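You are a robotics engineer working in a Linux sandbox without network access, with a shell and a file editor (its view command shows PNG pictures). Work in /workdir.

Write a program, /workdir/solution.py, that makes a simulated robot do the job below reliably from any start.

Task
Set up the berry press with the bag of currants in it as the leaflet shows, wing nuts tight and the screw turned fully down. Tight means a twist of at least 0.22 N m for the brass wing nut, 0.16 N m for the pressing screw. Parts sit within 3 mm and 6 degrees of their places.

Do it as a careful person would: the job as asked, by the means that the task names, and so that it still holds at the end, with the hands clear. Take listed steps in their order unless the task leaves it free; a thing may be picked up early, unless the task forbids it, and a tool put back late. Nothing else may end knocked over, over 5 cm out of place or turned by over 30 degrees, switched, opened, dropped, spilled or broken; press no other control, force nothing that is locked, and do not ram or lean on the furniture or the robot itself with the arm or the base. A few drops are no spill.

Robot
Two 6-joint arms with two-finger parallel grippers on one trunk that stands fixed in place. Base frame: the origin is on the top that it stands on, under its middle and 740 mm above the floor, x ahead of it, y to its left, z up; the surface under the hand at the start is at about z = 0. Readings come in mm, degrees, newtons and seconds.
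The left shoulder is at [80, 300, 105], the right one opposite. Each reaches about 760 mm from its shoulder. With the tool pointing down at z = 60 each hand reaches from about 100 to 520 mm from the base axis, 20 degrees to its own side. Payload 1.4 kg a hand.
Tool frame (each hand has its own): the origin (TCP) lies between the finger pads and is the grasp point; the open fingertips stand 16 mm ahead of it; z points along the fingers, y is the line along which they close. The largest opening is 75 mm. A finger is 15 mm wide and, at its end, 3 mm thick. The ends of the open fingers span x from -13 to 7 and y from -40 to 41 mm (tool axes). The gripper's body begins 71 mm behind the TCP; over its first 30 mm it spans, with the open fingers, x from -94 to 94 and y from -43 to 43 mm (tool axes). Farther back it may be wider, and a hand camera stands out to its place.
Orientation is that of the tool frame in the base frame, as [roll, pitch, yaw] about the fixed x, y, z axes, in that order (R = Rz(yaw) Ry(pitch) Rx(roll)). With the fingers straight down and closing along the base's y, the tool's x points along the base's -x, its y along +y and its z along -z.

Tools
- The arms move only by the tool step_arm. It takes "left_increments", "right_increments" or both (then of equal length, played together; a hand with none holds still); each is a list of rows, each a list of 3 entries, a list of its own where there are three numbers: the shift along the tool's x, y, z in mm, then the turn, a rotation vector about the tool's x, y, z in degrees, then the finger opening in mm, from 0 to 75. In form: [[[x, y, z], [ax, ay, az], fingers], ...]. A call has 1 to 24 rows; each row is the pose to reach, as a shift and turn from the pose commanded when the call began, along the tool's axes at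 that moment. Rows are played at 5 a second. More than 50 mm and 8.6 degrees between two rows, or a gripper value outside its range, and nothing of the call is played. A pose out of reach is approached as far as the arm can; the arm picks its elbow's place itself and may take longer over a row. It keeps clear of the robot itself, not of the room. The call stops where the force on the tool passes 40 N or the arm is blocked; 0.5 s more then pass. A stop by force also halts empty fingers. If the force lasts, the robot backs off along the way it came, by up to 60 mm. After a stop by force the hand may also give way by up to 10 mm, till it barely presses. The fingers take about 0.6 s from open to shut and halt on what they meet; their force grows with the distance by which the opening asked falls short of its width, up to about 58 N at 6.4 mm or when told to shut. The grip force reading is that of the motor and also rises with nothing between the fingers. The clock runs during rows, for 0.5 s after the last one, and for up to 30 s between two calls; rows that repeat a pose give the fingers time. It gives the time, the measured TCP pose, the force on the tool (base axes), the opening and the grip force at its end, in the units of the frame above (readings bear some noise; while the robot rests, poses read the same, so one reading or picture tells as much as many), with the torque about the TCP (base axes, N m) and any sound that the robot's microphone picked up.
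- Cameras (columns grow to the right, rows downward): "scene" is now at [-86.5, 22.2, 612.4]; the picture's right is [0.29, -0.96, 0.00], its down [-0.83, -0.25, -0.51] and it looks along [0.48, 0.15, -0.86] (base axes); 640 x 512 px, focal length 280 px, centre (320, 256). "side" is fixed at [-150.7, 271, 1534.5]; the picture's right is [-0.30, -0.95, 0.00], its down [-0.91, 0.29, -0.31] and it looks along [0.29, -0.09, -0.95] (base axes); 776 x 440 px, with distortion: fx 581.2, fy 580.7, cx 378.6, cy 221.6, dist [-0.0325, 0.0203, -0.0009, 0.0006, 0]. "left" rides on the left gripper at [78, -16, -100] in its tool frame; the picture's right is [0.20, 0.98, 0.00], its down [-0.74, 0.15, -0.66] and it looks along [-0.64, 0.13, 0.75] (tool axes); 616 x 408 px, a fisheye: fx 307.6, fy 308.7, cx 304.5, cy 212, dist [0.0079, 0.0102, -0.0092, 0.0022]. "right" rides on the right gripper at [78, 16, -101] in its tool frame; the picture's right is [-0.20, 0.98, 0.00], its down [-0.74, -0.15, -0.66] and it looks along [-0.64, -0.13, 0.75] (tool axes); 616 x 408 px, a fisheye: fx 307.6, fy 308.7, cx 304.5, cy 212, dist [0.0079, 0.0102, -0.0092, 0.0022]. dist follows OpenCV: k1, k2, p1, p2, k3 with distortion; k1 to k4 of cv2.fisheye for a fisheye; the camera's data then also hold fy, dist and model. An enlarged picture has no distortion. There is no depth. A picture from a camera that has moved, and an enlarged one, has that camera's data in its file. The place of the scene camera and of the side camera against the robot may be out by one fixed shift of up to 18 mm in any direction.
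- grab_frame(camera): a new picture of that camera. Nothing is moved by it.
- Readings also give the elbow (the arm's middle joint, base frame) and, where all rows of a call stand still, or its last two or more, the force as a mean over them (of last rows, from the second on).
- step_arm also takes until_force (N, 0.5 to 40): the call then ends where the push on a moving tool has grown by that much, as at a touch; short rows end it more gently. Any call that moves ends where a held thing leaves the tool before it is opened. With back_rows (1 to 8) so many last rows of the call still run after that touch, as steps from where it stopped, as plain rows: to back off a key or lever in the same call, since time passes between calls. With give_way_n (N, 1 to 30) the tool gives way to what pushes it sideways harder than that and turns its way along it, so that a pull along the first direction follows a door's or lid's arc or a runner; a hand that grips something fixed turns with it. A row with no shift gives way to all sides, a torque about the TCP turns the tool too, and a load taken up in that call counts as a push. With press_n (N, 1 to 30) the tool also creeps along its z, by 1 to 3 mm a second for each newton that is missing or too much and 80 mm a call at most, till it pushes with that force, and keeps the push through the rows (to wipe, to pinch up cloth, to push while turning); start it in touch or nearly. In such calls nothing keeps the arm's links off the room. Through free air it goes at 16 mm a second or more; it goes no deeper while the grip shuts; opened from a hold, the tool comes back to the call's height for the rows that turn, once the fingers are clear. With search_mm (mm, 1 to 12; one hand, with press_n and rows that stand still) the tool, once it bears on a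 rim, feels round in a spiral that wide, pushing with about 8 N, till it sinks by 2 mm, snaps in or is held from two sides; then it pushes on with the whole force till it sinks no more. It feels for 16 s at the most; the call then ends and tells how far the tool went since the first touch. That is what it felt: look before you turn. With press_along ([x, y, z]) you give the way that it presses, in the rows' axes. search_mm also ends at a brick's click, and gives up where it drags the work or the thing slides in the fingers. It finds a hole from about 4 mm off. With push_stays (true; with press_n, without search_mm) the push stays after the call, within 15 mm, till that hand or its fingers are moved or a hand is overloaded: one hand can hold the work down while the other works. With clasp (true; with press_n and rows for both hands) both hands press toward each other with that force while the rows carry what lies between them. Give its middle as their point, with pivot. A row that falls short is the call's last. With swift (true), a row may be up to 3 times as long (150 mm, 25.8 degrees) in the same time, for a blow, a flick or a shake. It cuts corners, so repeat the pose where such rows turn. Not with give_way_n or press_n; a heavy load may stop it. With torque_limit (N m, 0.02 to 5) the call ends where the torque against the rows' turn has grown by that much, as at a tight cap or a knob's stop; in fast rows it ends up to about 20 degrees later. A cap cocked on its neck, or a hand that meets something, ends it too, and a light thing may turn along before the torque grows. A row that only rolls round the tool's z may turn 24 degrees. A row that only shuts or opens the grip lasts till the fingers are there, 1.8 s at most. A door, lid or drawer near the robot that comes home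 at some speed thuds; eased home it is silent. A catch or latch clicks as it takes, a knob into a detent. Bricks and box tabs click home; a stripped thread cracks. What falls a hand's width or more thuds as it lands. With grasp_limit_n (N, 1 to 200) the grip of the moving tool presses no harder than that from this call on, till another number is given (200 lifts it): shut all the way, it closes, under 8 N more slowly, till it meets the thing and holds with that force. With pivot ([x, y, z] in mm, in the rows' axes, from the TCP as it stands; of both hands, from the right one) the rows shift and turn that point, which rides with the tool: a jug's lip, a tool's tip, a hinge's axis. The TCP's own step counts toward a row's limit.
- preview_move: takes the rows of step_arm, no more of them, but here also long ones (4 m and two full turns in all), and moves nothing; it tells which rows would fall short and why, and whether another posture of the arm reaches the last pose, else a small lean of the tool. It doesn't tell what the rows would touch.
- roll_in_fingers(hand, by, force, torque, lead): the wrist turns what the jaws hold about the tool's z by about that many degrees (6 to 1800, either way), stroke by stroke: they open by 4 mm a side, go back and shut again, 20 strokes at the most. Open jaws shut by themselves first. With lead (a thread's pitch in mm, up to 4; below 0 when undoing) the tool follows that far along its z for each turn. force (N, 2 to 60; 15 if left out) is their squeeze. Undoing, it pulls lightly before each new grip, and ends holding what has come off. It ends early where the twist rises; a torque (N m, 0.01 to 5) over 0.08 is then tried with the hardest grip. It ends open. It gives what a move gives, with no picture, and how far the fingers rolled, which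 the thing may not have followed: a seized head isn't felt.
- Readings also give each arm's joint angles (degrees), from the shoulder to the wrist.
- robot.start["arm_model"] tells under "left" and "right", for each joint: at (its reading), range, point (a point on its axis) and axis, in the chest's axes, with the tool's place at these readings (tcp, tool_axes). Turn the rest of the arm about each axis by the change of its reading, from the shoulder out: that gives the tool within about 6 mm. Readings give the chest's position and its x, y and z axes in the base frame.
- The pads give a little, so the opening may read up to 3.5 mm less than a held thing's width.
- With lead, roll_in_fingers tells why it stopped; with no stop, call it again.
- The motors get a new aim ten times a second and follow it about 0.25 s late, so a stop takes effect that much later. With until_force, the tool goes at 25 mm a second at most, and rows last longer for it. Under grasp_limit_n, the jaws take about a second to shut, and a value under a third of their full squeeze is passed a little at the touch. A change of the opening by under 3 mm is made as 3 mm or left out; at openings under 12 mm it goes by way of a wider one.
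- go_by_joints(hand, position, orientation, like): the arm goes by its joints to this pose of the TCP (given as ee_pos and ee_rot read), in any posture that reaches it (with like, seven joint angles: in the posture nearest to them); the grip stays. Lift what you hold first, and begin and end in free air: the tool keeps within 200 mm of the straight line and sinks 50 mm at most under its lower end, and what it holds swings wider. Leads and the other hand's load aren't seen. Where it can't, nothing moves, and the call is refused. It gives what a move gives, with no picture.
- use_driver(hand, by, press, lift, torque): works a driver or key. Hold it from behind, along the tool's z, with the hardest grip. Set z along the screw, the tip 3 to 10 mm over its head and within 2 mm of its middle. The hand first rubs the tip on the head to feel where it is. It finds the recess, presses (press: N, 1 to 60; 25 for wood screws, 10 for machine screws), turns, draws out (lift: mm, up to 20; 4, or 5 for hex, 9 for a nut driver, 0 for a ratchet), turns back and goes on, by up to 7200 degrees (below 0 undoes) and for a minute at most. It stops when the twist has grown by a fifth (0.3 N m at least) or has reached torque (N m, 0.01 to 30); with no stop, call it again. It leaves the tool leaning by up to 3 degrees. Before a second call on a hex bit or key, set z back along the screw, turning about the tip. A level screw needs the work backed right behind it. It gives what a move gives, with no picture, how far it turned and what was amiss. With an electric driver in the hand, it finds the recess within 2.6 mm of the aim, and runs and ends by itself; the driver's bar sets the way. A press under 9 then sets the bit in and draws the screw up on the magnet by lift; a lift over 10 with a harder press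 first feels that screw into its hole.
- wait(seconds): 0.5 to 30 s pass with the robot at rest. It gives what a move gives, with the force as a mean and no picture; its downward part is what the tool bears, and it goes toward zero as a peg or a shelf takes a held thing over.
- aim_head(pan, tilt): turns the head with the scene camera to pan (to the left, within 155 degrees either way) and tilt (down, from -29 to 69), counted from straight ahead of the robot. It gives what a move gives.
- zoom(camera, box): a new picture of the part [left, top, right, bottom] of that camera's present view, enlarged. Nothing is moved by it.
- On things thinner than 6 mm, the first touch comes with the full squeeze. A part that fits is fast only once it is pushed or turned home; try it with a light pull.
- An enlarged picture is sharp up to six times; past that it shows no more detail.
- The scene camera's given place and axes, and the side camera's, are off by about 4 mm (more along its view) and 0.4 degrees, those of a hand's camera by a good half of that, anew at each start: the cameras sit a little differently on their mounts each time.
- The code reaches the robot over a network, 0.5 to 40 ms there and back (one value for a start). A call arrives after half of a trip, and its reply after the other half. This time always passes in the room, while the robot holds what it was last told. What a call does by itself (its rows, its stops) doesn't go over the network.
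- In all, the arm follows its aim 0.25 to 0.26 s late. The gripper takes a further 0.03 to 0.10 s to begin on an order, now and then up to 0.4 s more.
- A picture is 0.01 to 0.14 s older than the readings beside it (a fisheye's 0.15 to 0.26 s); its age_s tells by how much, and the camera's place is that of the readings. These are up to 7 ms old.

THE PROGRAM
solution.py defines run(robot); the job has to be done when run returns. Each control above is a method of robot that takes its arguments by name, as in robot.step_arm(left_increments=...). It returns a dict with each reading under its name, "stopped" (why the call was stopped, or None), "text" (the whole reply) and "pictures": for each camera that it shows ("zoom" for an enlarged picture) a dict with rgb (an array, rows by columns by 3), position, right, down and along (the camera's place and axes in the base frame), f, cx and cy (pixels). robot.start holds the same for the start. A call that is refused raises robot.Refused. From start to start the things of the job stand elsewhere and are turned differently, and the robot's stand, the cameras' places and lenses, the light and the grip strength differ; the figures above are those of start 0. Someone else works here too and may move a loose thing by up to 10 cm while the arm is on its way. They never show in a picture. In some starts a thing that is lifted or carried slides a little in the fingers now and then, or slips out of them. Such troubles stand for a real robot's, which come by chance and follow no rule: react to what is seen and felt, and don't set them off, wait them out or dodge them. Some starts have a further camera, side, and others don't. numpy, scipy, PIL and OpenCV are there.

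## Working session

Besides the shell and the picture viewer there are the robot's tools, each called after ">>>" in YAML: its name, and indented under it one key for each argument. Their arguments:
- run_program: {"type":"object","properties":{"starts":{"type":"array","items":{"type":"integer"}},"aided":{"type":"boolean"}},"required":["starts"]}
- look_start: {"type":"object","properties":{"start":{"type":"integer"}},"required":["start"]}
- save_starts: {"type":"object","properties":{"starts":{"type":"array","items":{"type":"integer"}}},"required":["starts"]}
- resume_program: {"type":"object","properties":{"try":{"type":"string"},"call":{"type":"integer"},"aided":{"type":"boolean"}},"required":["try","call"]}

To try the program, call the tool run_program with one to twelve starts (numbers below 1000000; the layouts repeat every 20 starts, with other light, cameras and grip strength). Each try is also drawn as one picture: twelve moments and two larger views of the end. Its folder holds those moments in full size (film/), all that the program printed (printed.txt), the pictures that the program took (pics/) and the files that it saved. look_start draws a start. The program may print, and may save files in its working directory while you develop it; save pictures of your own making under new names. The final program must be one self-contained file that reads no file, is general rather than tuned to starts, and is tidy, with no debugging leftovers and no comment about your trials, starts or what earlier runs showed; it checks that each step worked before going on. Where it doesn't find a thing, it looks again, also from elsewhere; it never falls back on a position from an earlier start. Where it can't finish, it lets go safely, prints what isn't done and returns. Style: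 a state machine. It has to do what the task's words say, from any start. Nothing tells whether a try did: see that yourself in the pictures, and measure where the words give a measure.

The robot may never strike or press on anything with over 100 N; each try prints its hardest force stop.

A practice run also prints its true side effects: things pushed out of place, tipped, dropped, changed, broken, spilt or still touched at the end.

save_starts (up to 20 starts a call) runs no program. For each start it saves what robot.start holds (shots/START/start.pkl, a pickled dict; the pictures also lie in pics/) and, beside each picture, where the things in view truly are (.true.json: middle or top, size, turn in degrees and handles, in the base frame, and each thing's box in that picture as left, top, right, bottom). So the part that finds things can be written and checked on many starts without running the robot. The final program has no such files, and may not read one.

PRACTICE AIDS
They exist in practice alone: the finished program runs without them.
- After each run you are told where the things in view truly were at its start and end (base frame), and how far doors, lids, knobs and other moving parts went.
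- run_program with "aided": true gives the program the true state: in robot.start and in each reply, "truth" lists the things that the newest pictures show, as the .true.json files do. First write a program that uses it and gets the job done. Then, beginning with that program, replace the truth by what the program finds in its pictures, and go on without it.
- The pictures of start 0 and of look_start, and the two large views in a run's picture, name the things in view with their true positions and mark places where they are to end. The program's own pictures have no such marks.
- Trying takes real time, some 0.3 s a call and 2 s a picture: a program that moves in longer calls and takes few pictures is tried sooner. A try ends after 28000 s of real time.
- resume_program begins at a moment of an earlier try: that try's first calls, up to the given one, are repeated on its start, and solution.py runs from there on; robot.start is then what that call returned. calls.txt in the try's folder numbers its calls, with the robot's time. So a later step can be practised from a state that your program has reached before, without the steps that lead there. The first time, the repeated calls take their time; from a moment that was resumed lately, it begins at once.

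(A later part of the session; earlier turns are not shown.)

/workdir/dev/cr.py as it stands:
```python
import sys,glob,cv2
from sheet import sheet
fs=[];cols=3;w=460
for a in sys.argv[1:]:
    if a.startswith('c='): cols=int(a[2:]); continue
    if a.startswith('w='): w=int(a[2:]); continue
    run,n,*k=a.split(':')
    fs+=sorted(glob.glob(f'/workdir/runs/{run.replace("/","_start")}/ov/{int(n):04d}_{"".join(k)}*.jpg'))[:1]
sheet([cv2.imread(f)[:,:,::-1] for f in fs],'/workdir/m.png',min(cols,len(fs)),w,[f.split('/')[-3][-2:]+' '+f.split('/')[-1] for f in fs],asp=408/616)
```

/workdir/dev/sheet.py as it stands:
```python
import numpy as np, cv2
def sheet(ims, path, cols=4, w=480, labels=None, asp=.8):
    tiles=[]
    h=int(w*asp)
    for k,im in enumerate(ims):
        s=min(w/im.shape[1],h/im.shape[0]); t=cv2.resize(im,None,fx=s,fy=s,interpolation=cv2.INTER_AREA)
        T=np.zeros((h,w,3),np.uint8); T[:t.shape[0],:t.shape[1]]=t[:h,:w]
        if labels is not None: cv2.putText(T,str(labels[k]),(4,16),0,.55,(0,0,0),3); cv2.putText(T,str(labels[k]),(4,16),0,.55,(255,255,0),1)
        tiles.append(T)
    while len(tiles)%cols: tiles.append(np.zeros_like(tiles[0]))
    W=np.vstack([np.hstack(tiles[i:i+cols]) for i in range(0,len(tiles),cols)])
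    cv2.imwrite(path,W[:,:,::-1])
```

```bash
cd /workdir/dev; cat src/c_vision.py
```

```text
# ---------------------------------------------------------------------------------- pictures

EDGE_BINS = 8
EDGE_CONTRAST = 0.05
FATNESS = 0.2


def edge_maps(image, spread):
    """For each direction of an edge's normal, how clearly such an edge lies near each pixel."""
    gx, gy = (cv2.Sobel(image, cv2.CV_32F, *order, scale=0.25) for order in ((1, 0), (0, 1)))
    xx, yy, xy = (cv2.transform(a * b, np.ones((1, 3))) for a, b in ((gx, gx), (gy, gy), (gx, gy)))
    power, angle = cv2.magnitude(xx - yy, 2 * xy), cv2.phase(xx - yy, 2 * xy)
    strength = power / (power + EDGE_CONTRAST ** 2)
    disc = cv2.getStructuringElement(cv2.MORPH_ELLIPSE, (2 * spread + 1,) * 2)
    maps = np.stack([cv2.GaussianBlur(cv2.dilate(
        strength * np.maximum(np.cos(angle - np.float32(2 * np.pi * k / EDGE_BINS)), 0) ** 2, disc), (0, 0), 0.6 * spread)
        for k in range(EDGE_BINS)])
    return maps - 0.5 * maps.mean(0)


def edge_bin(normals):
    return np.round(np.arctan2(normals[..., 1], normals[..., 0]) * EDGE_BINS / np.pi).astype(int) % EDGE_BINS


class Picture:
    """A camera's picture. Points and poses given to it are in the camera's axes."""

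    def __init__(self, camera, data):
        self.camera, self.rgb = camera, data["rgb"]
        self.size = np.array(self.rgb.shape[1::-1])
        self.focal = np.array([data["f"], data.get("fy", data["f"])])
        self.centre = np.array([data["cx"], data["cy"]]) - 0.5
        self.fisheye = data["dist"] if data.get("model") == "fisheye" else None
        u, _, v = np.linalg.svd(np.array([data["right"], data["down"], data["along"]]).T)
        self.stated = shift(*data["position"])
        self.stated[:3, :3] = u @ v

    @cached_property
    def image(self):
        """The picture on a scale on which equal contrasts are about equally clear."""
        return cv2.GaussianBlur(np.sqrt(self.rgb.astype(np.float32) / 255), (0, 0), 0.7)

    @cached_property
    def light(self):
        """The picture on the scale of light, on which blur leaves edges where they are."""
        return cv2.GaussianBlur(np.square(self.rgb.astype(np.float32) / 255), (0, 0), 0.7)

    @cached_property
    def edges(self):
        return edge_maps(self.image, 2)

    @cached_property
    def colours(self):
        return colour_maps(self.rgb)

    def project(self, points):
        if self.fisheye is None:
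            return points[..., :2] / np.maximum(points[..., 2:], 1e-3) * self.focal + self.centre
        off_axis = norm(points[..., :2]) + 1e-9
        angle = np.arctan2(off_axis, points[..., 2])
        bent = angle * np.polyval([*self.fisheye[::-1], 1], np.minimum(angle ** 2, 2.5))
        return points[..., :2] * (bent / off_axis)[..., None] * self.focal + self.centre

    def shows(self, pixels, border=5):
        return ((pixels > border) & (pixels < self.size - 1 - border)).all(-1)

    def motion(self, pose, points):
        """How far each point of a body moves in the picture with each number of the body's twist."""
        steps = apply(pose @ twist(np.eye(6) * 0.01), points)
        return np.moveaxis(self.project(steps) - self.project(apply(pose, points)), 0, -1) / 0.01

    def crossings(self, pixels, normals, reach):
        """Along each normal, the offsets of the edges that cross it and how clear they are."""
        offsets = np.arange(-reach - 2, reach + 3.0)
        profile = 0
        for aside in (-1.5, 0, 1.5):
            line = (pixels + aside * normals[:, ::-1] * (1, -1))[:, None] + normals[:, None] * offsets[:, None]
            profile = profile + cv2.remap(self.light, line.astype(np.float32), None, cv2.INTER_LINEAR,
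                                          borderMode=cv2.BORDER_REPLICATE) / 3
        slope = norm(profile[:, 2:] - profile[:, :-2])
        before, at, after = slope[:, :-2], slope[:, 1:-1], slope[:, 2:]
        peak = (at > before) & (at >= after)
        profile = np.sqrt(np.sqrt(profile))
        contrast = norm(profile[:, 3:-1] - profile[:, 1:-3])
        return (offsets[2:-2] + peak * 0.5 * (before - after) / np.minimum(before - 2 * at + after, -1e-9),
                peak * contrast ** 2 / (contrast ** 2 + EDGE_CONTRAST ** 2))


def hidden(points, bodies):
    """Which points the bodies, pairs of a shape and its pose, hide from an eye at the origin."""
    result = np.zeros(len(points), bool)
    ranges = norm(points)
    rays = (points / ranges[:, None]).astype(np.float32)
    for shape, pose in bodies:
        near = np.flatnonzero(~result & (norm(np.cross(rays, apply(pose, [shape.centre]))) < shape.radius))
        if not len(near):
            continue
        corners, normals = apply(pose, shape.corners), shape.normals @ pose[:3, :3].T
        heights = (corners[shape.faces[:, 0]] * normals).sum(1)
        facing = np.flatnonzero(heights < 0)
        a, b, c = corners[shape.faces[facing]].swapaxes(0, 1)
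        ray, face = np.nonzero(np.logical_and.reduce(
            [rays[near] @ np.cross(u, v).T.astype(np.float32) <= 0 for u, v in ((a, b), (b, c), (c, a))]))
        ray, face = near[ray], facing[face]
        slant = np.minimum((rays[ray] * normals[face]).sum(1), -1e-9)
        behind = ranges[ray] - heights[face] / slant
        result[ray[(behind > 0.4) & (behind * -slant > 0.05)]] = True
    return result


def behind_balls(points, centres, radii):
    ranges = norm(points)[:, None]
    along = points @ centres.T / ranges
    return ((norm(centres) ** 2 - along ** 2 < radii ** 2) & (along > 0) & (along < ranges)).any(1)


def outline(shape, pose, spacing):
    """Points of a body's creases and contours that an eye at the origin sees, their tangents, and which are contours.

    Along a contour's tangent the body lies to the left in the picture.
    """
    eye = inv(pose)[:3, 3]
    facing = ((eye - shape.corners[shape.faces[:, 0]]) * shape.normals).sum(1) > 0
    first, second = facing[shape.edges[:, 2]], facing[shape.edges[:, 3]]
    shown = (first != second) | (first & (shape.edges[:, 4] > 0))
    start, end = shape.corners[shape.edges[shown, :2]].swapaxes(0, 1)
    rays = (start + end) / 2 - eye
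    across = np.cross(rays, end - start)
    senses = np.where((across * shape.normals[shape.edges[shown, 2:4]].sum(1)).sum(1) > 0, 1, -1)
    lengths = norm(across) / norm(rays) + 1e-9
    total = np.r_[0, np.cumsum(lengths)]
    marks = np.arange(spacing / 2, total[-1], spacing)
    edge = np.searchsorted(total, marks) - 1
    tangents = (end - start)[edge]
    points = start[edge] + tangents * ((marks - total[edge]) / lengths[edge])[:, None]
    seen = ~hidden(apply(pose, points), [(shape, pose)])
    return points[seen], (tangents * (senses[edge] / norm(tangents))[:, None])[seen], (first != second)[shown][edge][seen]


@dataclass
class Match:
    """A body's pose in a picture, the information on its twist, and the shares of its edges found and in view."""
    pose: np.ndarray
    information: np.ndarray
    quality: float
    in_view: float


class Fit:
    """Fits a shape to a picture, near an expected pose with a given covariance of its twist."""

    def __init__(self, picture, shape, pose, covariance, covered):
        self.picture, self.shape, self.pose, self.covered = picture, shape, pose, covered
        self.covariance = covariance + 1e-6 * np.eye(6)
        distance = norm(apply(pose, [shape.centre]))[0]
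        self.spacing = max(2.5 * distance / picture.focal[0], shape.radius / 45)
        self.edge_count = max(len(outline(shape, pose, self.spacing)[0]), 1)
        self.expected = self.trace(pose)

    def trace(self, pose):
        """The visible edge points, their pixels, their outward normals in the picture, and which are contours."""
        points, tangents, contours = outline(self.shape, pose, self.spacing)
        seen = apply(pose, points)
        pixels = self.picture.project(seen)
        keep = self.picture.shows(pixels) & (seen[:, 2] > 15)
        keep[keep] = ~self.covered(seen[keep])
        along = self.picture.project(apply(pose, (points + 0.05 * tangents)[keep])) - pixels[keep]
        return points[keep], pixels[keep], along[:, ::-1] * (-1, 1) / (norm(along)[:, None] + 1e-12), contours[keep]

    def guesses(self):
        """The best twists on a lattice over the ways in which the body's picture is uncertain."""
        points, pixels, normals, _ = self.expected
        if len(points) < 12:
            return []
        some = slice(None, None, len(points) // 150 + 1)
        points, pixels, normals = points[some], pixels[some], normals[some]
        root = np.linalg.cholesky(self.covariance)
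        motion = self.picture.motion(self.pose, points) @ root
        _, spreads, modes = np.linalg.svd(np.einsum("ni,nij->nj", normals, motion) / np.sqrt(len(points)), False)
        if spreads[0] < 1:
            return [np.zeros(6)]
        step = 1.5
        while np.prod(2 * np.round(3.2 * spreads / step) + 1) > 30000:
            step *= 1.15
        counts = np.round(3.2 * spreads / step)
        lattice = np.stack(np.meshgrid(*[np.arange(-n, n + 1) * step / s for n, s in zip(counts, spreads + 1e-9)]), -1)
        lattice = lattice.reshape(-1, 6)
        lattice = lattice[norm(lattice) < 4]
        moved = (lattice @ modes).astype(np.float32) @ motion.reshape(-1, 6).T.astype(np.float32)
        moved = np.clip(moved.reshape(len(lattice), -1, 2) + (pixels + 0.5).astype(np.float32), 0, self.picture.size - 1)
        moved = moved.astype(np.int32)
        scores = self.picture.edges[edge_bin(normals), moved[..., 1], moved[..., 0]].mean(1) - 0.003 * norm(lattice) ** 2
        found, least = [], scores.max() - 0.06
        while len(found) < 3 and scores.max() > least:
            best = lattice[scores.argmax()]
            found.append(root @ (best @ modes))
            scores[norm((lattice - best) * spreads) < 2.5 * step] = -1
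        return found

    def refine(self, guess):
        """Fit the twist, and with it how much fatter than it is the body shows."""
        prior = block_diag(np.linalg.inv(self.covariance), 1 / FATNESS ** 2)
        for widths in ((3, 2), (1.4, 1), (0.8, 0.8)):
            pose = self.pose @ twist(guess)
            points, pixels, normals, contours = self.trace(pose)
            if len(points) < 12:
                return None
            slopes = np.c_[np.einsum("ni,nij->nj", normals, self.picture.motion(pose, points)), contours]
            offsets, clarity = self.picture.crossings(pixels, normals, int(3 * widths[0] + 2))
            change = np.zeros(7)
            for width in np.repeat(widths, 4):
                misses = offsets - (slopes @ change)[:, None]
                votes = clarity * np.exp(-0.5 * (misses / width) ** 2)
                weights = 1 / (votes.sum(1) + 0.15) / max(width, 1) ** 2
                information = slopes.T @ (slopes * (weights * votes.sum(1))[:, None])
                pull = slopes.T @ (weights * (votes * misses).sum(1))
                change += np.linalg.solve(information + prior, pull - prior @ (np.r_[guess, 0] + change))
            guess = untwist(inv(self.pose) @ pose @ twist(change[:6]))
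        information = information[:6, :6] - np.outer(information[6, :6], information[6, :6]) / (information + prior)[6, 6]
        unbiased = np.linalg.solve(information + 0.05 * np.eye(6), prior[:6, :6] @ guess)
        quality = (clarity * (abs(misses) < 1.2)).max(1).sum() / max(len(points), 0.7 * len(self.expected[0]))
        return Match(self.pose @ twist(guess + unbiased), information, quality, len(points) / self.edge_count)

    def best(self):
        matches = filter(None, map(self.refine, self.guesses()))
        return max(matches, key=lambda match: match.quality, default=None)


def colour_maps(rgb):
    """How much each pixel has of each colour, judged against the wood of the table."""
    red, green, blue = np.moveaxis(np.log(cv2.blur(rgb, (3, 3)) + np.float32(8)), -1, 0)
    tints = np.stack([green - red, blue - green, (red + green + blue) / 3])
    wood = (abs(tints[:2] + 0.3) < 0.2).all(0)
    if wood.any():
        wood &= tints[2] >= np.percentile(tints[2][wood], 40)
        tints -= np.median(tints[:, wood], 1)[:, None, None]
    greener, bluer, lighter = tints
    excess = (greener - 0.35, np.minimum(bluer - greener, bluer) - 0.14, -bluer - 0.33,
              np.minimum(-lighter - 0.3, 0.22 - greener),
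              np.minimum.reduce([-lighter - 0.1, greener + bluer - 0.08, 0.4 - greener]),
              np.minimum.reduce([greener - 0.12, bluer - 0.1, lighter + 0.4]))
    return np.clip(0.5 + 6 * np.stack(excess), 0, 1)


@cache
def template(shape, bearing, height):
    """Edge points, points along their tangents and surface points of a body, seen from a direction in its own axes."""
    pose = inv(shift(*shape.centre) @ turn(Z, bearing) @ turn(Y, -height) @ shift(600))
    points, tangents, _ = outline(shape, pose, shape.radius / 15)
    surface = shape.cloud(shape.radius / 6)
    surface = surface[~hidden(apply(pose, surface), [(shape, pose)])]
    some, few = (np.linspace(0, len(rows) - 1, count).astype(int) for rows, count in ((points, 72), (surface, 24)))
    return np.vstack([points[some], points[some] + tangents[some], surface[few]])


class TopView:
    """A picture laid flat on the table, in which things are sought at every place and turn within a square."""
    SIZE, LEVEL, CELL, STEP = 528, 15, 120, 4
    FULL, UNSEEN = 100, 22

    def __init__(self, picture, eye, covered, centre, reach, margin):
        self.picture, self.eye, self.centre, self.reach = picture, eye[:3, 3], np.array(centre[:2]), reach
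        self.corner, self.pixel = self.centre - reach - margin, 2 * (reach + margin) / self.SIZE
        axis = np.arange(self.SIZE) * self.pixel
        points = apply(inv(eye) @ shift(*self.corner, self.LEVEL), np.stack(np.meshgrid(axis, axis, [0]), -1)[:, :, 0])
        pixels = picture.project(points).astype(np.float32)
        edges = edge_maps(cv2.remap(picture.image, pixels, None, cv2.INTER_LINEAR), 3)
        colours = [cv2.remap(layer, pixels, None, cv2.INTER_LINEAR) for layer in picture.colours]
        self.maps = np.round(self.FULL * np.concatenate([edges, colours])).astype(np.int8)
        self.maps[:, ~picture.shows(pixels, 3)] = self.UNSEEN
        self.rays = 1.2 * points[2::5, 2::5]
        self.hide(covered)

    def hide(self, covered):
        """Leave out what something else covers."""
        unseen = covered(self.rays.reshape(-1, 3)).reshape(self.rays.shape[:2]).astype(np.uint8)
        unseen = cv2.resize(unseen, self.maps.shape[1:], interpolation=cv2.INTER_NEAREST)
        self.maps[:, cv2.dilate(unseen, np.ones((5, 5), np.uint8)) > 0] = self.UNSEEN

    def seen_at(self, point, height):
        """The place at a height that lies in line with a point, from the eye."""
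        return (self.eye + (point - self.eye) * (self.eye[2] - height) / (self.eye[2] - point[2]))[:2]

    def search(self, kind, lie):
        """Candidates for a thing that lies so, as pairs of a score and a pose."""
        count = int(np.ceil(2 * self.reach / self.CELL))
        offsets = (np.arange(count) + 0.5) * 2 * self.reach / count - self.reach
        found = []
        for offset in itertools.product(offsets, offsets):
            cell = self.centre + offset
            span = self.reach / count + kind.shape.radius
            low, high = (np.maximum((cell + side * span - self.corner) / self.pixel, 0).astype(int) for side in (-1, 1))
            colour = self.maps[EDGE_BINS + COLOURS.index(kind.colour or "dark"), low[1]:high[1], low[0]:high[0]]
            if (colour > 0.6 * self.FULL).sum() * self.pixel ** 2 > 0.05 * kind.shape.radius ** 2:
                found += self.search_cell(kind, lie, np.r_[cell, kind.shape.centre[2]], self.reach / count)
        return found

    def search_cell(self, kind, lie, point, reach):
        """The two best candidates whose middles show near a point."""
        middle = apply(lie, [kind.shape.centre])[0]
        cell = self.seen_at(point, middle[2])
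        period = kind.period if abs(lie[2, 2]) > 0.999 else 360
        poses = turn(Z, np.linspace(0, period, int(period * min(kind.shape.radius, 100) / 400) + 1, endpoint=False)) @ lie
        eye = self.eye - (*cell, 0)
        x, y, z = ((eye - middle) @ poses[:, :3, :3]).T
        templates = np.array([template(kind.shape, round(bearing / 20) * 20 % 360, round(height / 14) * 14) for
                              bearing, height in np.degrees([np.arctan2(y, x), np.arctan2(z, np.hypot(x, y))]).T])
        points = apply(poses, templates)
        scale = (eye[2] - self.LEVEL) / np.maximum(eye[2] - points[..., 2:], 30)
        flat = eye[:2] + (points[..., :2] - eye[:2]) * scale
        layers = EDGE_BINS + kind.colours(templates)
        layers[:, 72:144] = edge_bin((flat[:, 72:144] - flat[:, :72])[..., ::-1] * (-1, 1))
        steps = np.arange(-reach, reach + self.STEP, self.STEP)
        index = ((flat + cell - self.corner)[:, 72:, :, None] + scale[:, 72:, :, None] * steps) / self.pixel + 0.5
        index = np.clip(index, 0, self.SIZE - 1).astype(np.int32)
        rows = ((layers[:, 72:, None] * self.SIZE + index[:, :, 1]) * self.SIZE).astype(np.int32)
        scores = np.empty((len(poses), len(steps), len(steps)))
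        for k in range(len(poses)):
            values = self.maps.take(rows[k, :, None, :] + index[k, :, 0, :, None])
            edges, colour = (part.sum(0, np.int16) / (len(part) * self.FULL) for part in (values[:72], values[72:]))
            scores[k] = edges * (np.minimum(0.4 + colour, 1) if kind.colour else 1)
        found = []
        for _ in range(2):
            k, i, j = np.unravel_index(scores.argmax(), scores.shape)
            found.append((scores[k, i, j], shift(cell[0] + steps[i], cell[1] + steps[j]) @ poses[k]))
            scores[:, np.hypot(*np.ix_(steps - steps[i], steps - steps[j])) < 25] = -1
        return found
```

```bash
cd /workdir/dev; python3 cr.py 039/58:31:pin1_ok 039/58:67:pin1_ok c=2 w=616; ls ../runs/039_start58/pics | head -50; cat offl.py
```

```text
000_left.json
000_left.png
000_right.json
000_right.png
000_scene.json
000_scene.png
000_side.json
000_side.png
007_zoom.json
007_zoom.png
009_scene.json
009_scene.png
010_zoom.json
010_zoom.png
012_scene.json
012_scene.png
013_zoom.json
013_zoom.png
015_scene.json
015_scene.png
016_zoom.json
016_zoom.png
017_zoom.json
017_zoom.png
018_zoom.json
018_zoom.png
020_scene.json
020_scene.png
021_zoom.json
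021_zoom.png
022_zoom.json
022_zoom.png
024_scene.json
024_scene.png
025_zoom.json
025_zoom.png
026_zoom.json
026_zoom.png
027_zoom.json
027_zoom.png
028_zoom.json
028_zoom.png
030_scene.json
030_scene.png
031_zoom.json
031_zoom.png
032_zoom.json
032_zoom.png
033_zoom.json
033_zoom.png
from sol import *
import sol,pickle,time,json,glob
from sheet import sheet
np.set_printoptions(precision=2,suppress=True,linewidth=170)
def truth(s):
    th={}
    for f in glob.glob(f'/workdir/shots/{s%20}/pics/*.true.json'):
        for t in json.load(open(f))['things']: th[(t['name'],tuple(t['centre']))]=t
    out={}
    for t in th.values():
        n=t['name']; k=[k for k in('holder','grid','half','pin','bag','disc','yoke','nut','screw','leaflet','basin') if k in n][0]
        c=t['centre']; T=shift(c[0],c[1])@turn(Z,t['yaw'])
        if k in('grid','yoke'): T=T@turn(Z,90)
        if k=='half': T=T@turn(Z,180)@shift(-26.5)
        if k=='pin': T=T@shift(z=6)
        if k=='screw': T=T@KINDS['screw'].rests[0]@shift(z=-43) if t['tilt']>45 else T@shift(z=6)
        if k=='screw' and t['tilt']>45: T[2,3]=6.6
        if k=='leaflet': T=T@turn(Z,90)@shift(-96)
        if k in('half','pin','nut'): k+=' 2' if k+' 1' in out else ' 1'
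        out[k]=T
    return out
class FakeRig:
    def __init__(s,b): s.belief=b; s.gap={h:75 for h in SIDE}
def mkpic(d):
    p=Picture.__new__(Picture); p.__dict__.update(d); p.camera='scene'; return p
def draw(eyes,pic,names=None,scale=1):
    b=eyes.belief; im=cv2.resize(pic.rgb,None,fx=scale,fy=scale,interpolation=cv2.INTER_CUBIC).copy()
    for n in names or b.places:
        T=inv(b.eye(pic))@b.pose(n); f=Fit(pic,kind_of(n).shape,T,np.zeros((6,6)),eyes.cover(pic,[n]))
        for u,v in ((f.trace(T)[1]+.5)*scale-.5).round().astype(int): im[v,u]=(0,255,255)
    return im
def load(s):
    L=pickle.load(open(f'/workdir/runs/006_start{s}/log.pkl','rb'))[:-1]
    b=Belief(); b.joints=L[0][2]; return b,Eyes(FakeRig(b)),{t:mkpic(d) for t,d,_ in L}
STARTS=[0,1,2,3,4,6,7,8,10,13,15,17]
import os
class _U(pickle.Unpickler):
    def persistent_load(s,i): return None if i=='robot' else getattr(sol,i[2:])
def state(run,n=None):
    fs=sorted(glob.glob(f'/workdir/runs/{run}/st/*.pkl')); fs=[f for f in fs if n is None or int(os.path.basename(f)[:4])<=n]
    return _U(open(fs[-1],'rb')).load()
def picture(run,n):
    f=glob.glob(f'/workdir/runs/{run}/pics/{n:03d}_*.json')[0]; d=json.load(open(f)); d['rgb']=cv2.imread(f[:-4]+'png')[:,:,::-1].copy()
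    c=f[:-5].split('_')[-1]; return Picture('scene' if c=='zoom' else c,d)
```

View /workdir/m.png

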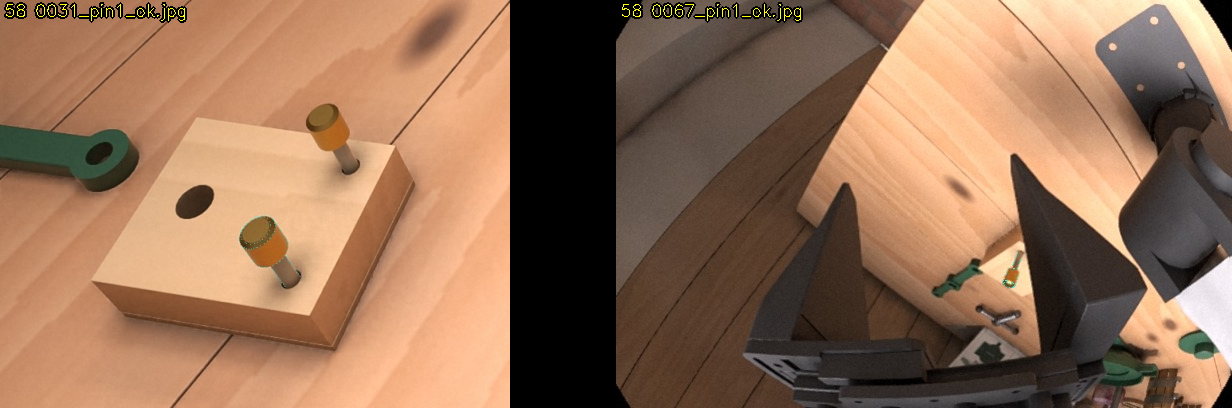

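```bash
cd /workdir/dev; grep -n "FORCED" ../runs/039_start62/log.txt | cut -c1-100; awk '/FORCED/{f=1} f' ../runs/039_start62/log.txt | grep -v '  > ' | cut -c1-170 | head -70
```

```text
151:[117 171]   > FORCED DROP @ 257.7 333.6 321.2 gap 0.0
[117 171] !! Trouble the left arm was stopped: forced: held thing left
[117 171] == recover | right half half 2  wall 249
[118 172] == hunt | right half half 2  wall 250
[118 172] == search | right half half 2  wall 250
[120 177]       sift 0.55L q0.73 t90 237 360 45 | 0.55L q0.72 t90 242 365 35 | 0.55 q0.56 t90 242 365 35 | 0.48L q0.62 t90 222 349 35
[120 177]     discover s half 2 248.9 360.0 0.0 FOUND 243.1 368.2 28.2 tilt 91 6s
[123 187]     see l half 2 OK q0.70 v0.88 inn -4.5 -1.9 1.5 0.2 -0.4 0.6 | on table 3.3 6.0 -14.6 4.9 -10.0 -2.9 | at 218.6 405.6 57.0
[123 187]       tint half 2 0.75
[125 193]     see l half 2 OK q0.67 v0.93 inn -1.7 0.9 0.1 0.0 -0.2 0.4 | on table 3.3 5.9 -14.1 4.9 -10.1 -2.9 | at 218.5 405.5 57.5
[125 193]       tint half 2 0.77
[125 193] == audit | right half half 2  wall 278
[127 196]     see l half 1 OK q0.61 v0.95 inn -0.5 -0.2 -1.0 0.4 0.5 -0.1 | on press 0.6 -0.9 -0.1 -0.1 -0.4 0.3 | press 0.6 -0.9 36.1 -0.4 -0.2 90.3
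[127 196] == plan | right half half 2  wall 283
[127 196] == approach | right half half 2 left lean 56 w6.4 cost 14.4 final False wall 288
[129 205]     see l half 2 OK q0.67 v0.99 inn -1.4 0.2 0.7 -0.3 -0.5 0.0 | on table 3.3 5.9 -13.9 4.9 -10.1 -2.7 | at 218.4 405.5 57.7
[129 205] == grasp | right half half 2  wall 297
[131 208]     see l half 2 OK q0.63 v0.97 inn -0.6 -0.4 -0.0 -0.0 -0.3 -0.4 | on table 3.0 6.2 -13.8 4.8 -10.1 -2.6 | at 218.1 405.7 57.8
[133 209]     see l half 2 OK q0.58 v0.97 inn -0.2 0.1 1.0 0.3 0.0 -0.5 | on table 3.2 6.0 -13.7 4.8 -10.1 -2.8 | at 218.4 405.6 57.9
[136 212]     see l half 2 OK q0.62 v0.96 inn -0.2 0.4 -0.2 0.0 0.3 0.2 | on left -0.2 -0.3 -0.4 0.1 -0.5 -0.2 | at 217.3 408.9 79.5
[136 212] == carry | right half half 2  wall 308
[138 217]     see l half 2 OK q0.57 v0.95 inn 0.0 -0.9 0.3 0.1 0.0 -0.1 | on left -0.4 0.1 -0.5 0.3 -0.5 -0.0 | at 401.9 520.4 110.0
[138 217] == set_down | right half half 2  wall 316
[140 219]     see l half 2 OK q0.55 v0.95 inn 0.0 -0.1 -0.3 -0.0 -0.1 -0.0 | on left -0.4 0.2 -0.2 0.2 -0.4 -0.0 | at 402.5 520.3 94.4
[140 219] == release | right half half 2  wall 319
[142 221] == hunt | right half half 2  wall 322
[142 221] == search | right half half 2  wall 322
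[145 225]       sift 0.49 q0.60 t180 411 539 45 | 0.49L q0.54 t180 411 539 45 | 0.44L q0.58 t180 401 533 55 | 0.46 q0.53 t0 403 535 45
[145 225]       sift 0.49L q0.54 t180 411 539 45 | 0.41L q0.57 t180 426 547 45 | 0.43L q0.55 t167 405 535 51 | 0.42L q0.53 t167 404 535 52
[145 225]     discover l half 2 419.3 546.9 0.0 FOUND 411.6 539.6 45.0 tilt 180 10s
[147 237]     see l half 2 OK q0.61 v0.97 inn 0.6 -0.6 0.0 -0.0 -0.0 -0.3 | on table 0.2 1.2 0.0 0.0 0.0 -0.7 | at 398.0 516.8 90.0
[147 237]       tint half 2 0.92
[149 243]     see l half 2 OK q0.59 v0.98 inn -2.0 0.6 1.2 0.4 -0.2 0.5 | on table 0.3 0.3 0.0 0.0 0.0 -0.9 | at 398.1 515.9 90.0
[149 243]       tint half 2 0.91
[149 243] == audit | right half half 2  wall 352
[151 247]     see l half 1 OK q0.58 v0.96 inn -0.8 1.1 -0.3 0.1 0.0 -0.3 | on press 0.5 -1.0 -0.1 -0.1 -0.4 0.1 | press 0.5 -1.0 36.1 -0.4 -0.2 90.1
[151 247] == plan | right half half 2  wall 356
[151 247] == approach | right half half 2 left lean 16 w6.4 cost 12.8 final False wall 362
[153 254]     see l half 2 OK q0.56 v0.94 inn 0.0 0.7 0.2 0.1 -0.1 -0.0 | on table 1.0 0.1 0.0 0.0 0.0 -0.9 | at 398.8 515.8 90.0
[153 254] == grasp | right half half 2  wall 370
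[155 257]     see l half 2 OK q0.58 v0.92 inn -0.8 0.9 0.6 -0.0 0.1 0.3 | on table 1.2 -0.7 0.0 0.0 0.0 -1.1 | at 398.8 515.0 90.0
[157 258]     see l half 2 OK q0.58 v0.90 inn 0.1 -0.2 -0.3 -0.1 -0.0 0.0 | on table 1.1 -0.6 0.0 0.0 0.0 -1.1 | at 398.8 515.1 90.0
[160 261]     see l half 2 OK q0.62 v0.89 inn 0.1 -0.5 -0.1 -0.1 0.1 0.4 | on left 0.0 0.4 0.9 -0.0 -0.2 -0.3 | at 398.5 515.6 113.4
[160 261] == carry | right half half 2  wall 380
[162 262]     see l half 2 OK q0.61 v0.89 inn 0.0 0.1 0.3 -0.1 -0.0 0.1 | on left 0.1 0.5 0.5 -0.1 -0.2 -0.4 | at 406.0 526.0 115.2
[162 262] == set_down | right half half 2  wall 383
[164 265]     see l half 2 OK q0.57 v0.89 inn -0.3 0.4 -0.3 -0.1 -0.3 -0.1 | on left 0.0 0.3 0.8 -0.3 -0.0 -0.4 | at 405.0 525.2 90.7
[164 265] == release | right half half 2  wall 386
[167 268] == hunt | right half half 2  wall 390
[167 268] == search | right half half 2  wall 390
[170 271]       sift 0.46 q0.60 t180 419 544 45 | 0.46L q0.55 t180 419 544 45 | 0.46 q0.53 t0 419 548 45 | 0.39 q0.59 t180 439 560 45
[170 271]       sift 0.45L q0.55 t180 419 548 45 | 0.45L q0.48 t0 415 544 45 | 0.39L q0.49 t167 412 541 51 | 0.38L q0.49 t167 411 540 52
[170 271]     discover l half 2 418.6 548.3 0.0 FOUND 419.0 546.0 45.0 tilt 180 9s
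[172 284]     see l half 2 OK q0.62 v0.96 inn 0.8 -1.8 -0.2 0.1 -0.0 -0.2 | on table -0.2 2.5 0.0 0.0 0.0 -0.8 | at 404.9 523.6 90.0
[172 284]       tint half 2 0.92
[174 290]     see l half 2 OK q0.60 v1.01 inn -0.1 0.5 -0.2 0.0 0.0 0.2 | on table -0.1 2.4 0.0 0.0 0.0 -0.9 | at 405.1 523.4 90.0
[174 290]       tint half 2 0.91
[174 290] == audit | right half half 2  wall 419
[176 294]     see l half 1 OK q0.59 v0.96 inn -1.0 0.8 -0.6 0.2 0.2 0.1 | on press 0.4 -1.2 -0.1 -0.2 -0.4 0.2 | press 0.4 -1.2 36.1 -0.4 -0.2 90.2
[176 294] == plan | right half half 2  wall 423
[176 294] == approach | right half half 2 left lean 16 w6.4 cost 12.8 final False wall 427
[178 301]     see l half 2 OK q0.56 v0.92 inn -0.0 -0.5 0.1 0.0 -0.1 -0.0 | on table -0.3 2.7 0.0 0.0 0.0 -0.9 | at 404.8 523.7 90.0
[178 301] == grasp | right half half 2  wall 433
[180 303]     see l half 2 OK q0.58 v0.93 inn -0.4 0.9 0.1 -0.2 0.0 0.3 | on table -0.1 2.2 0.0 0.0 0.0 -1.2 | at 404.9 523.3 90.0
[182 305]     see l half 2 OK q0.57 v0.89 inn 0.1 0.0 0.1 0.1 0.0 -0.0 | on table -0.0 2.2 0.0 0.0 0.0 -1.1 | at 405.0 523.3 90.0
[185 308]     see l half 2 OK q0.61 v0.89 inn -0.5 -0.2 -0.1 -0.1 0.2 0.3 | on left -1.0 0.2 0.0 -0.1 -0.1 -0.3 | at 403.9 522.8 112.9
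[185 308] == carry | right half half 2  wall 443
[187 309]     see l half 2 OK q0.61 v0.89 inn 0.5 -0.2 0.3 -0.1 0.0 -0.0 | on left -0.6 0.4 -0.3 -0.1 -0.2 -0.3 | at 406.1 526.3 114.9
[187 309] == set_down | right half half 2  wall 446
[189 311]     see l half 2 OK q0.57 v0.90 inn -0.7 -0.1 -0.1 0.1 -0.2 -0.0 | on left -1.1 0.3 -0.1 -0.0 0.0 -0.3 | at 404.9 526.0 90.8
[189 311] == release | right half half 2  wall 450
```

```bash
cd /workdir/dev; grep -h "tint \(pin\|screw\)" ../runs/039_start*/log.txt | awk '{print $4, $NF}' | sort | awk '{a[$1]=a[$1]" "$2} END{for(k in a) print k, a[k]}' | cut -c1-1500; for s in 56 57 59 61 62; do grep -h "tint \(pin\|screw\)" ../runs/039_start$s/log.txt | head -4 | tr '\n' ' '; echo; done
```

```text
pin  0.00 0.00 0.00 0.00 0.00 0.00 0.00 0.00 0.00 0.00 0.00 0.00 0.00 0.00 0.00 0.00 0.00 0.00 0.00 0.00 0.00 0.00 0.00 0.00 0.00 0.00 0.00 0.00 0.00 0.00 0.00 0.00 0.00 0.00 0.00 0.00 0.00 0.00 0.01 0.01 0.01 0.01 0.01 0.01 0.01 0.01 0.01 0.01 0.01 0.01 0.01 0.01 0.01 0.01 0.01 0.01 0.02 0.02 0.02 0.02 0.02 0.02 0.02 0.02 0.02 0.02 0.02 0.02 0.02 0.02 0.02 0.02 0.02 0.02 0.02 0.02 0.02 0.02 0.03 0.03 0.03 0.03 0.03 0.03 0.03 0.03 0.04 0.04 0.04 0.04 0.04 0.04 0.04 0.04 0.04 0.05 0.05 0.05 0.05 0.05 0.05 0.05 0.05 0.05 0.05 0.05 0.05 0.05 0.05 0.05 0.05 0.05 0.05 0.06 0.06 0.06 0.06 0.06 0.06 0.06 0.06 0.06 0.06 0.07 0.07 0.07 0.07 0.07 0.07 0.07 0.07 0.07 0.07 0.07 0.07 0.07 0.07 0.07 0.08 0.08 0.08 0.08 0.08 0.08 0.08 0.09 0.09 0.09 0.09 0.09 0.10 0.10 0.10 0.11 0.12 0.12 0.12 0.12 0.13 0.13 0.13 0.13 0.13 0.13 0.14 0.14 0.14 0.14 0.14 0.14 0.14 0.14 0.14 0.15 0.16 0.16 0.16 0.16 0.16 0.16 0.16 0.16 0.16 0.17 0.18 0.18 0.18 0.18 0.19 0.19 0.19 0.19 0.20 0.20 0.20 0.20 0.20 0.20 0.21 0.22 0.22 0.22 0.22 0.22 0.22 0.22 0.27 0.29 0.30 0.30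 0.30 0.31 0.31 0.31 0.34 0.34 0.35 0.39 0.41 0.43 0.43 0.44 0.45 0.45 0.46 0.46 0.47 0.47 0.48 0.48 0.52 0.53 0.53 0.55 0.55 0.57 0.58 0.59 0.63 0.63 0.64 0.64 0.65 0.66 0.67 0.68 0.69 0.77 0.84 0.84 0.84 0.84 0.94 nan nan nan
screw  0.30 0.60 0.67 0.69 0.70 0.75 0.80 nan nan nan nan nan nan nan nan nan nan nan nan nan nan nan nan nan nan nan nan nan nan nan nan
[25 21]       tint pin 1 0.43 [25 21]       tint pin 2 0.43 [238 383]       tint pin 1 0.84 [241 389]       tint pin 1 0.55 
[26 20]       tint pin 1 0.67 [26 20]       tint pin 2 0.59 [192 282]       tint pin 2 0.00 [195 291]       tint pin 2 0.48 
[25 21]       tint pin 1 0.47 [25 21]       tint pin 2 0.55 [148 205]       tint pin 1 0.58 [150 210]       tint pin 1 0.57 
[25 22]       tint pin 1 0.44 [25 22]       tint pin 2 0.45 [231 316]       tint screw nan [236 331]       tint pin 1 0.10 
[27 22]       tint pin 1 0.34 [27 22]       tint pin 2 0.46 
```

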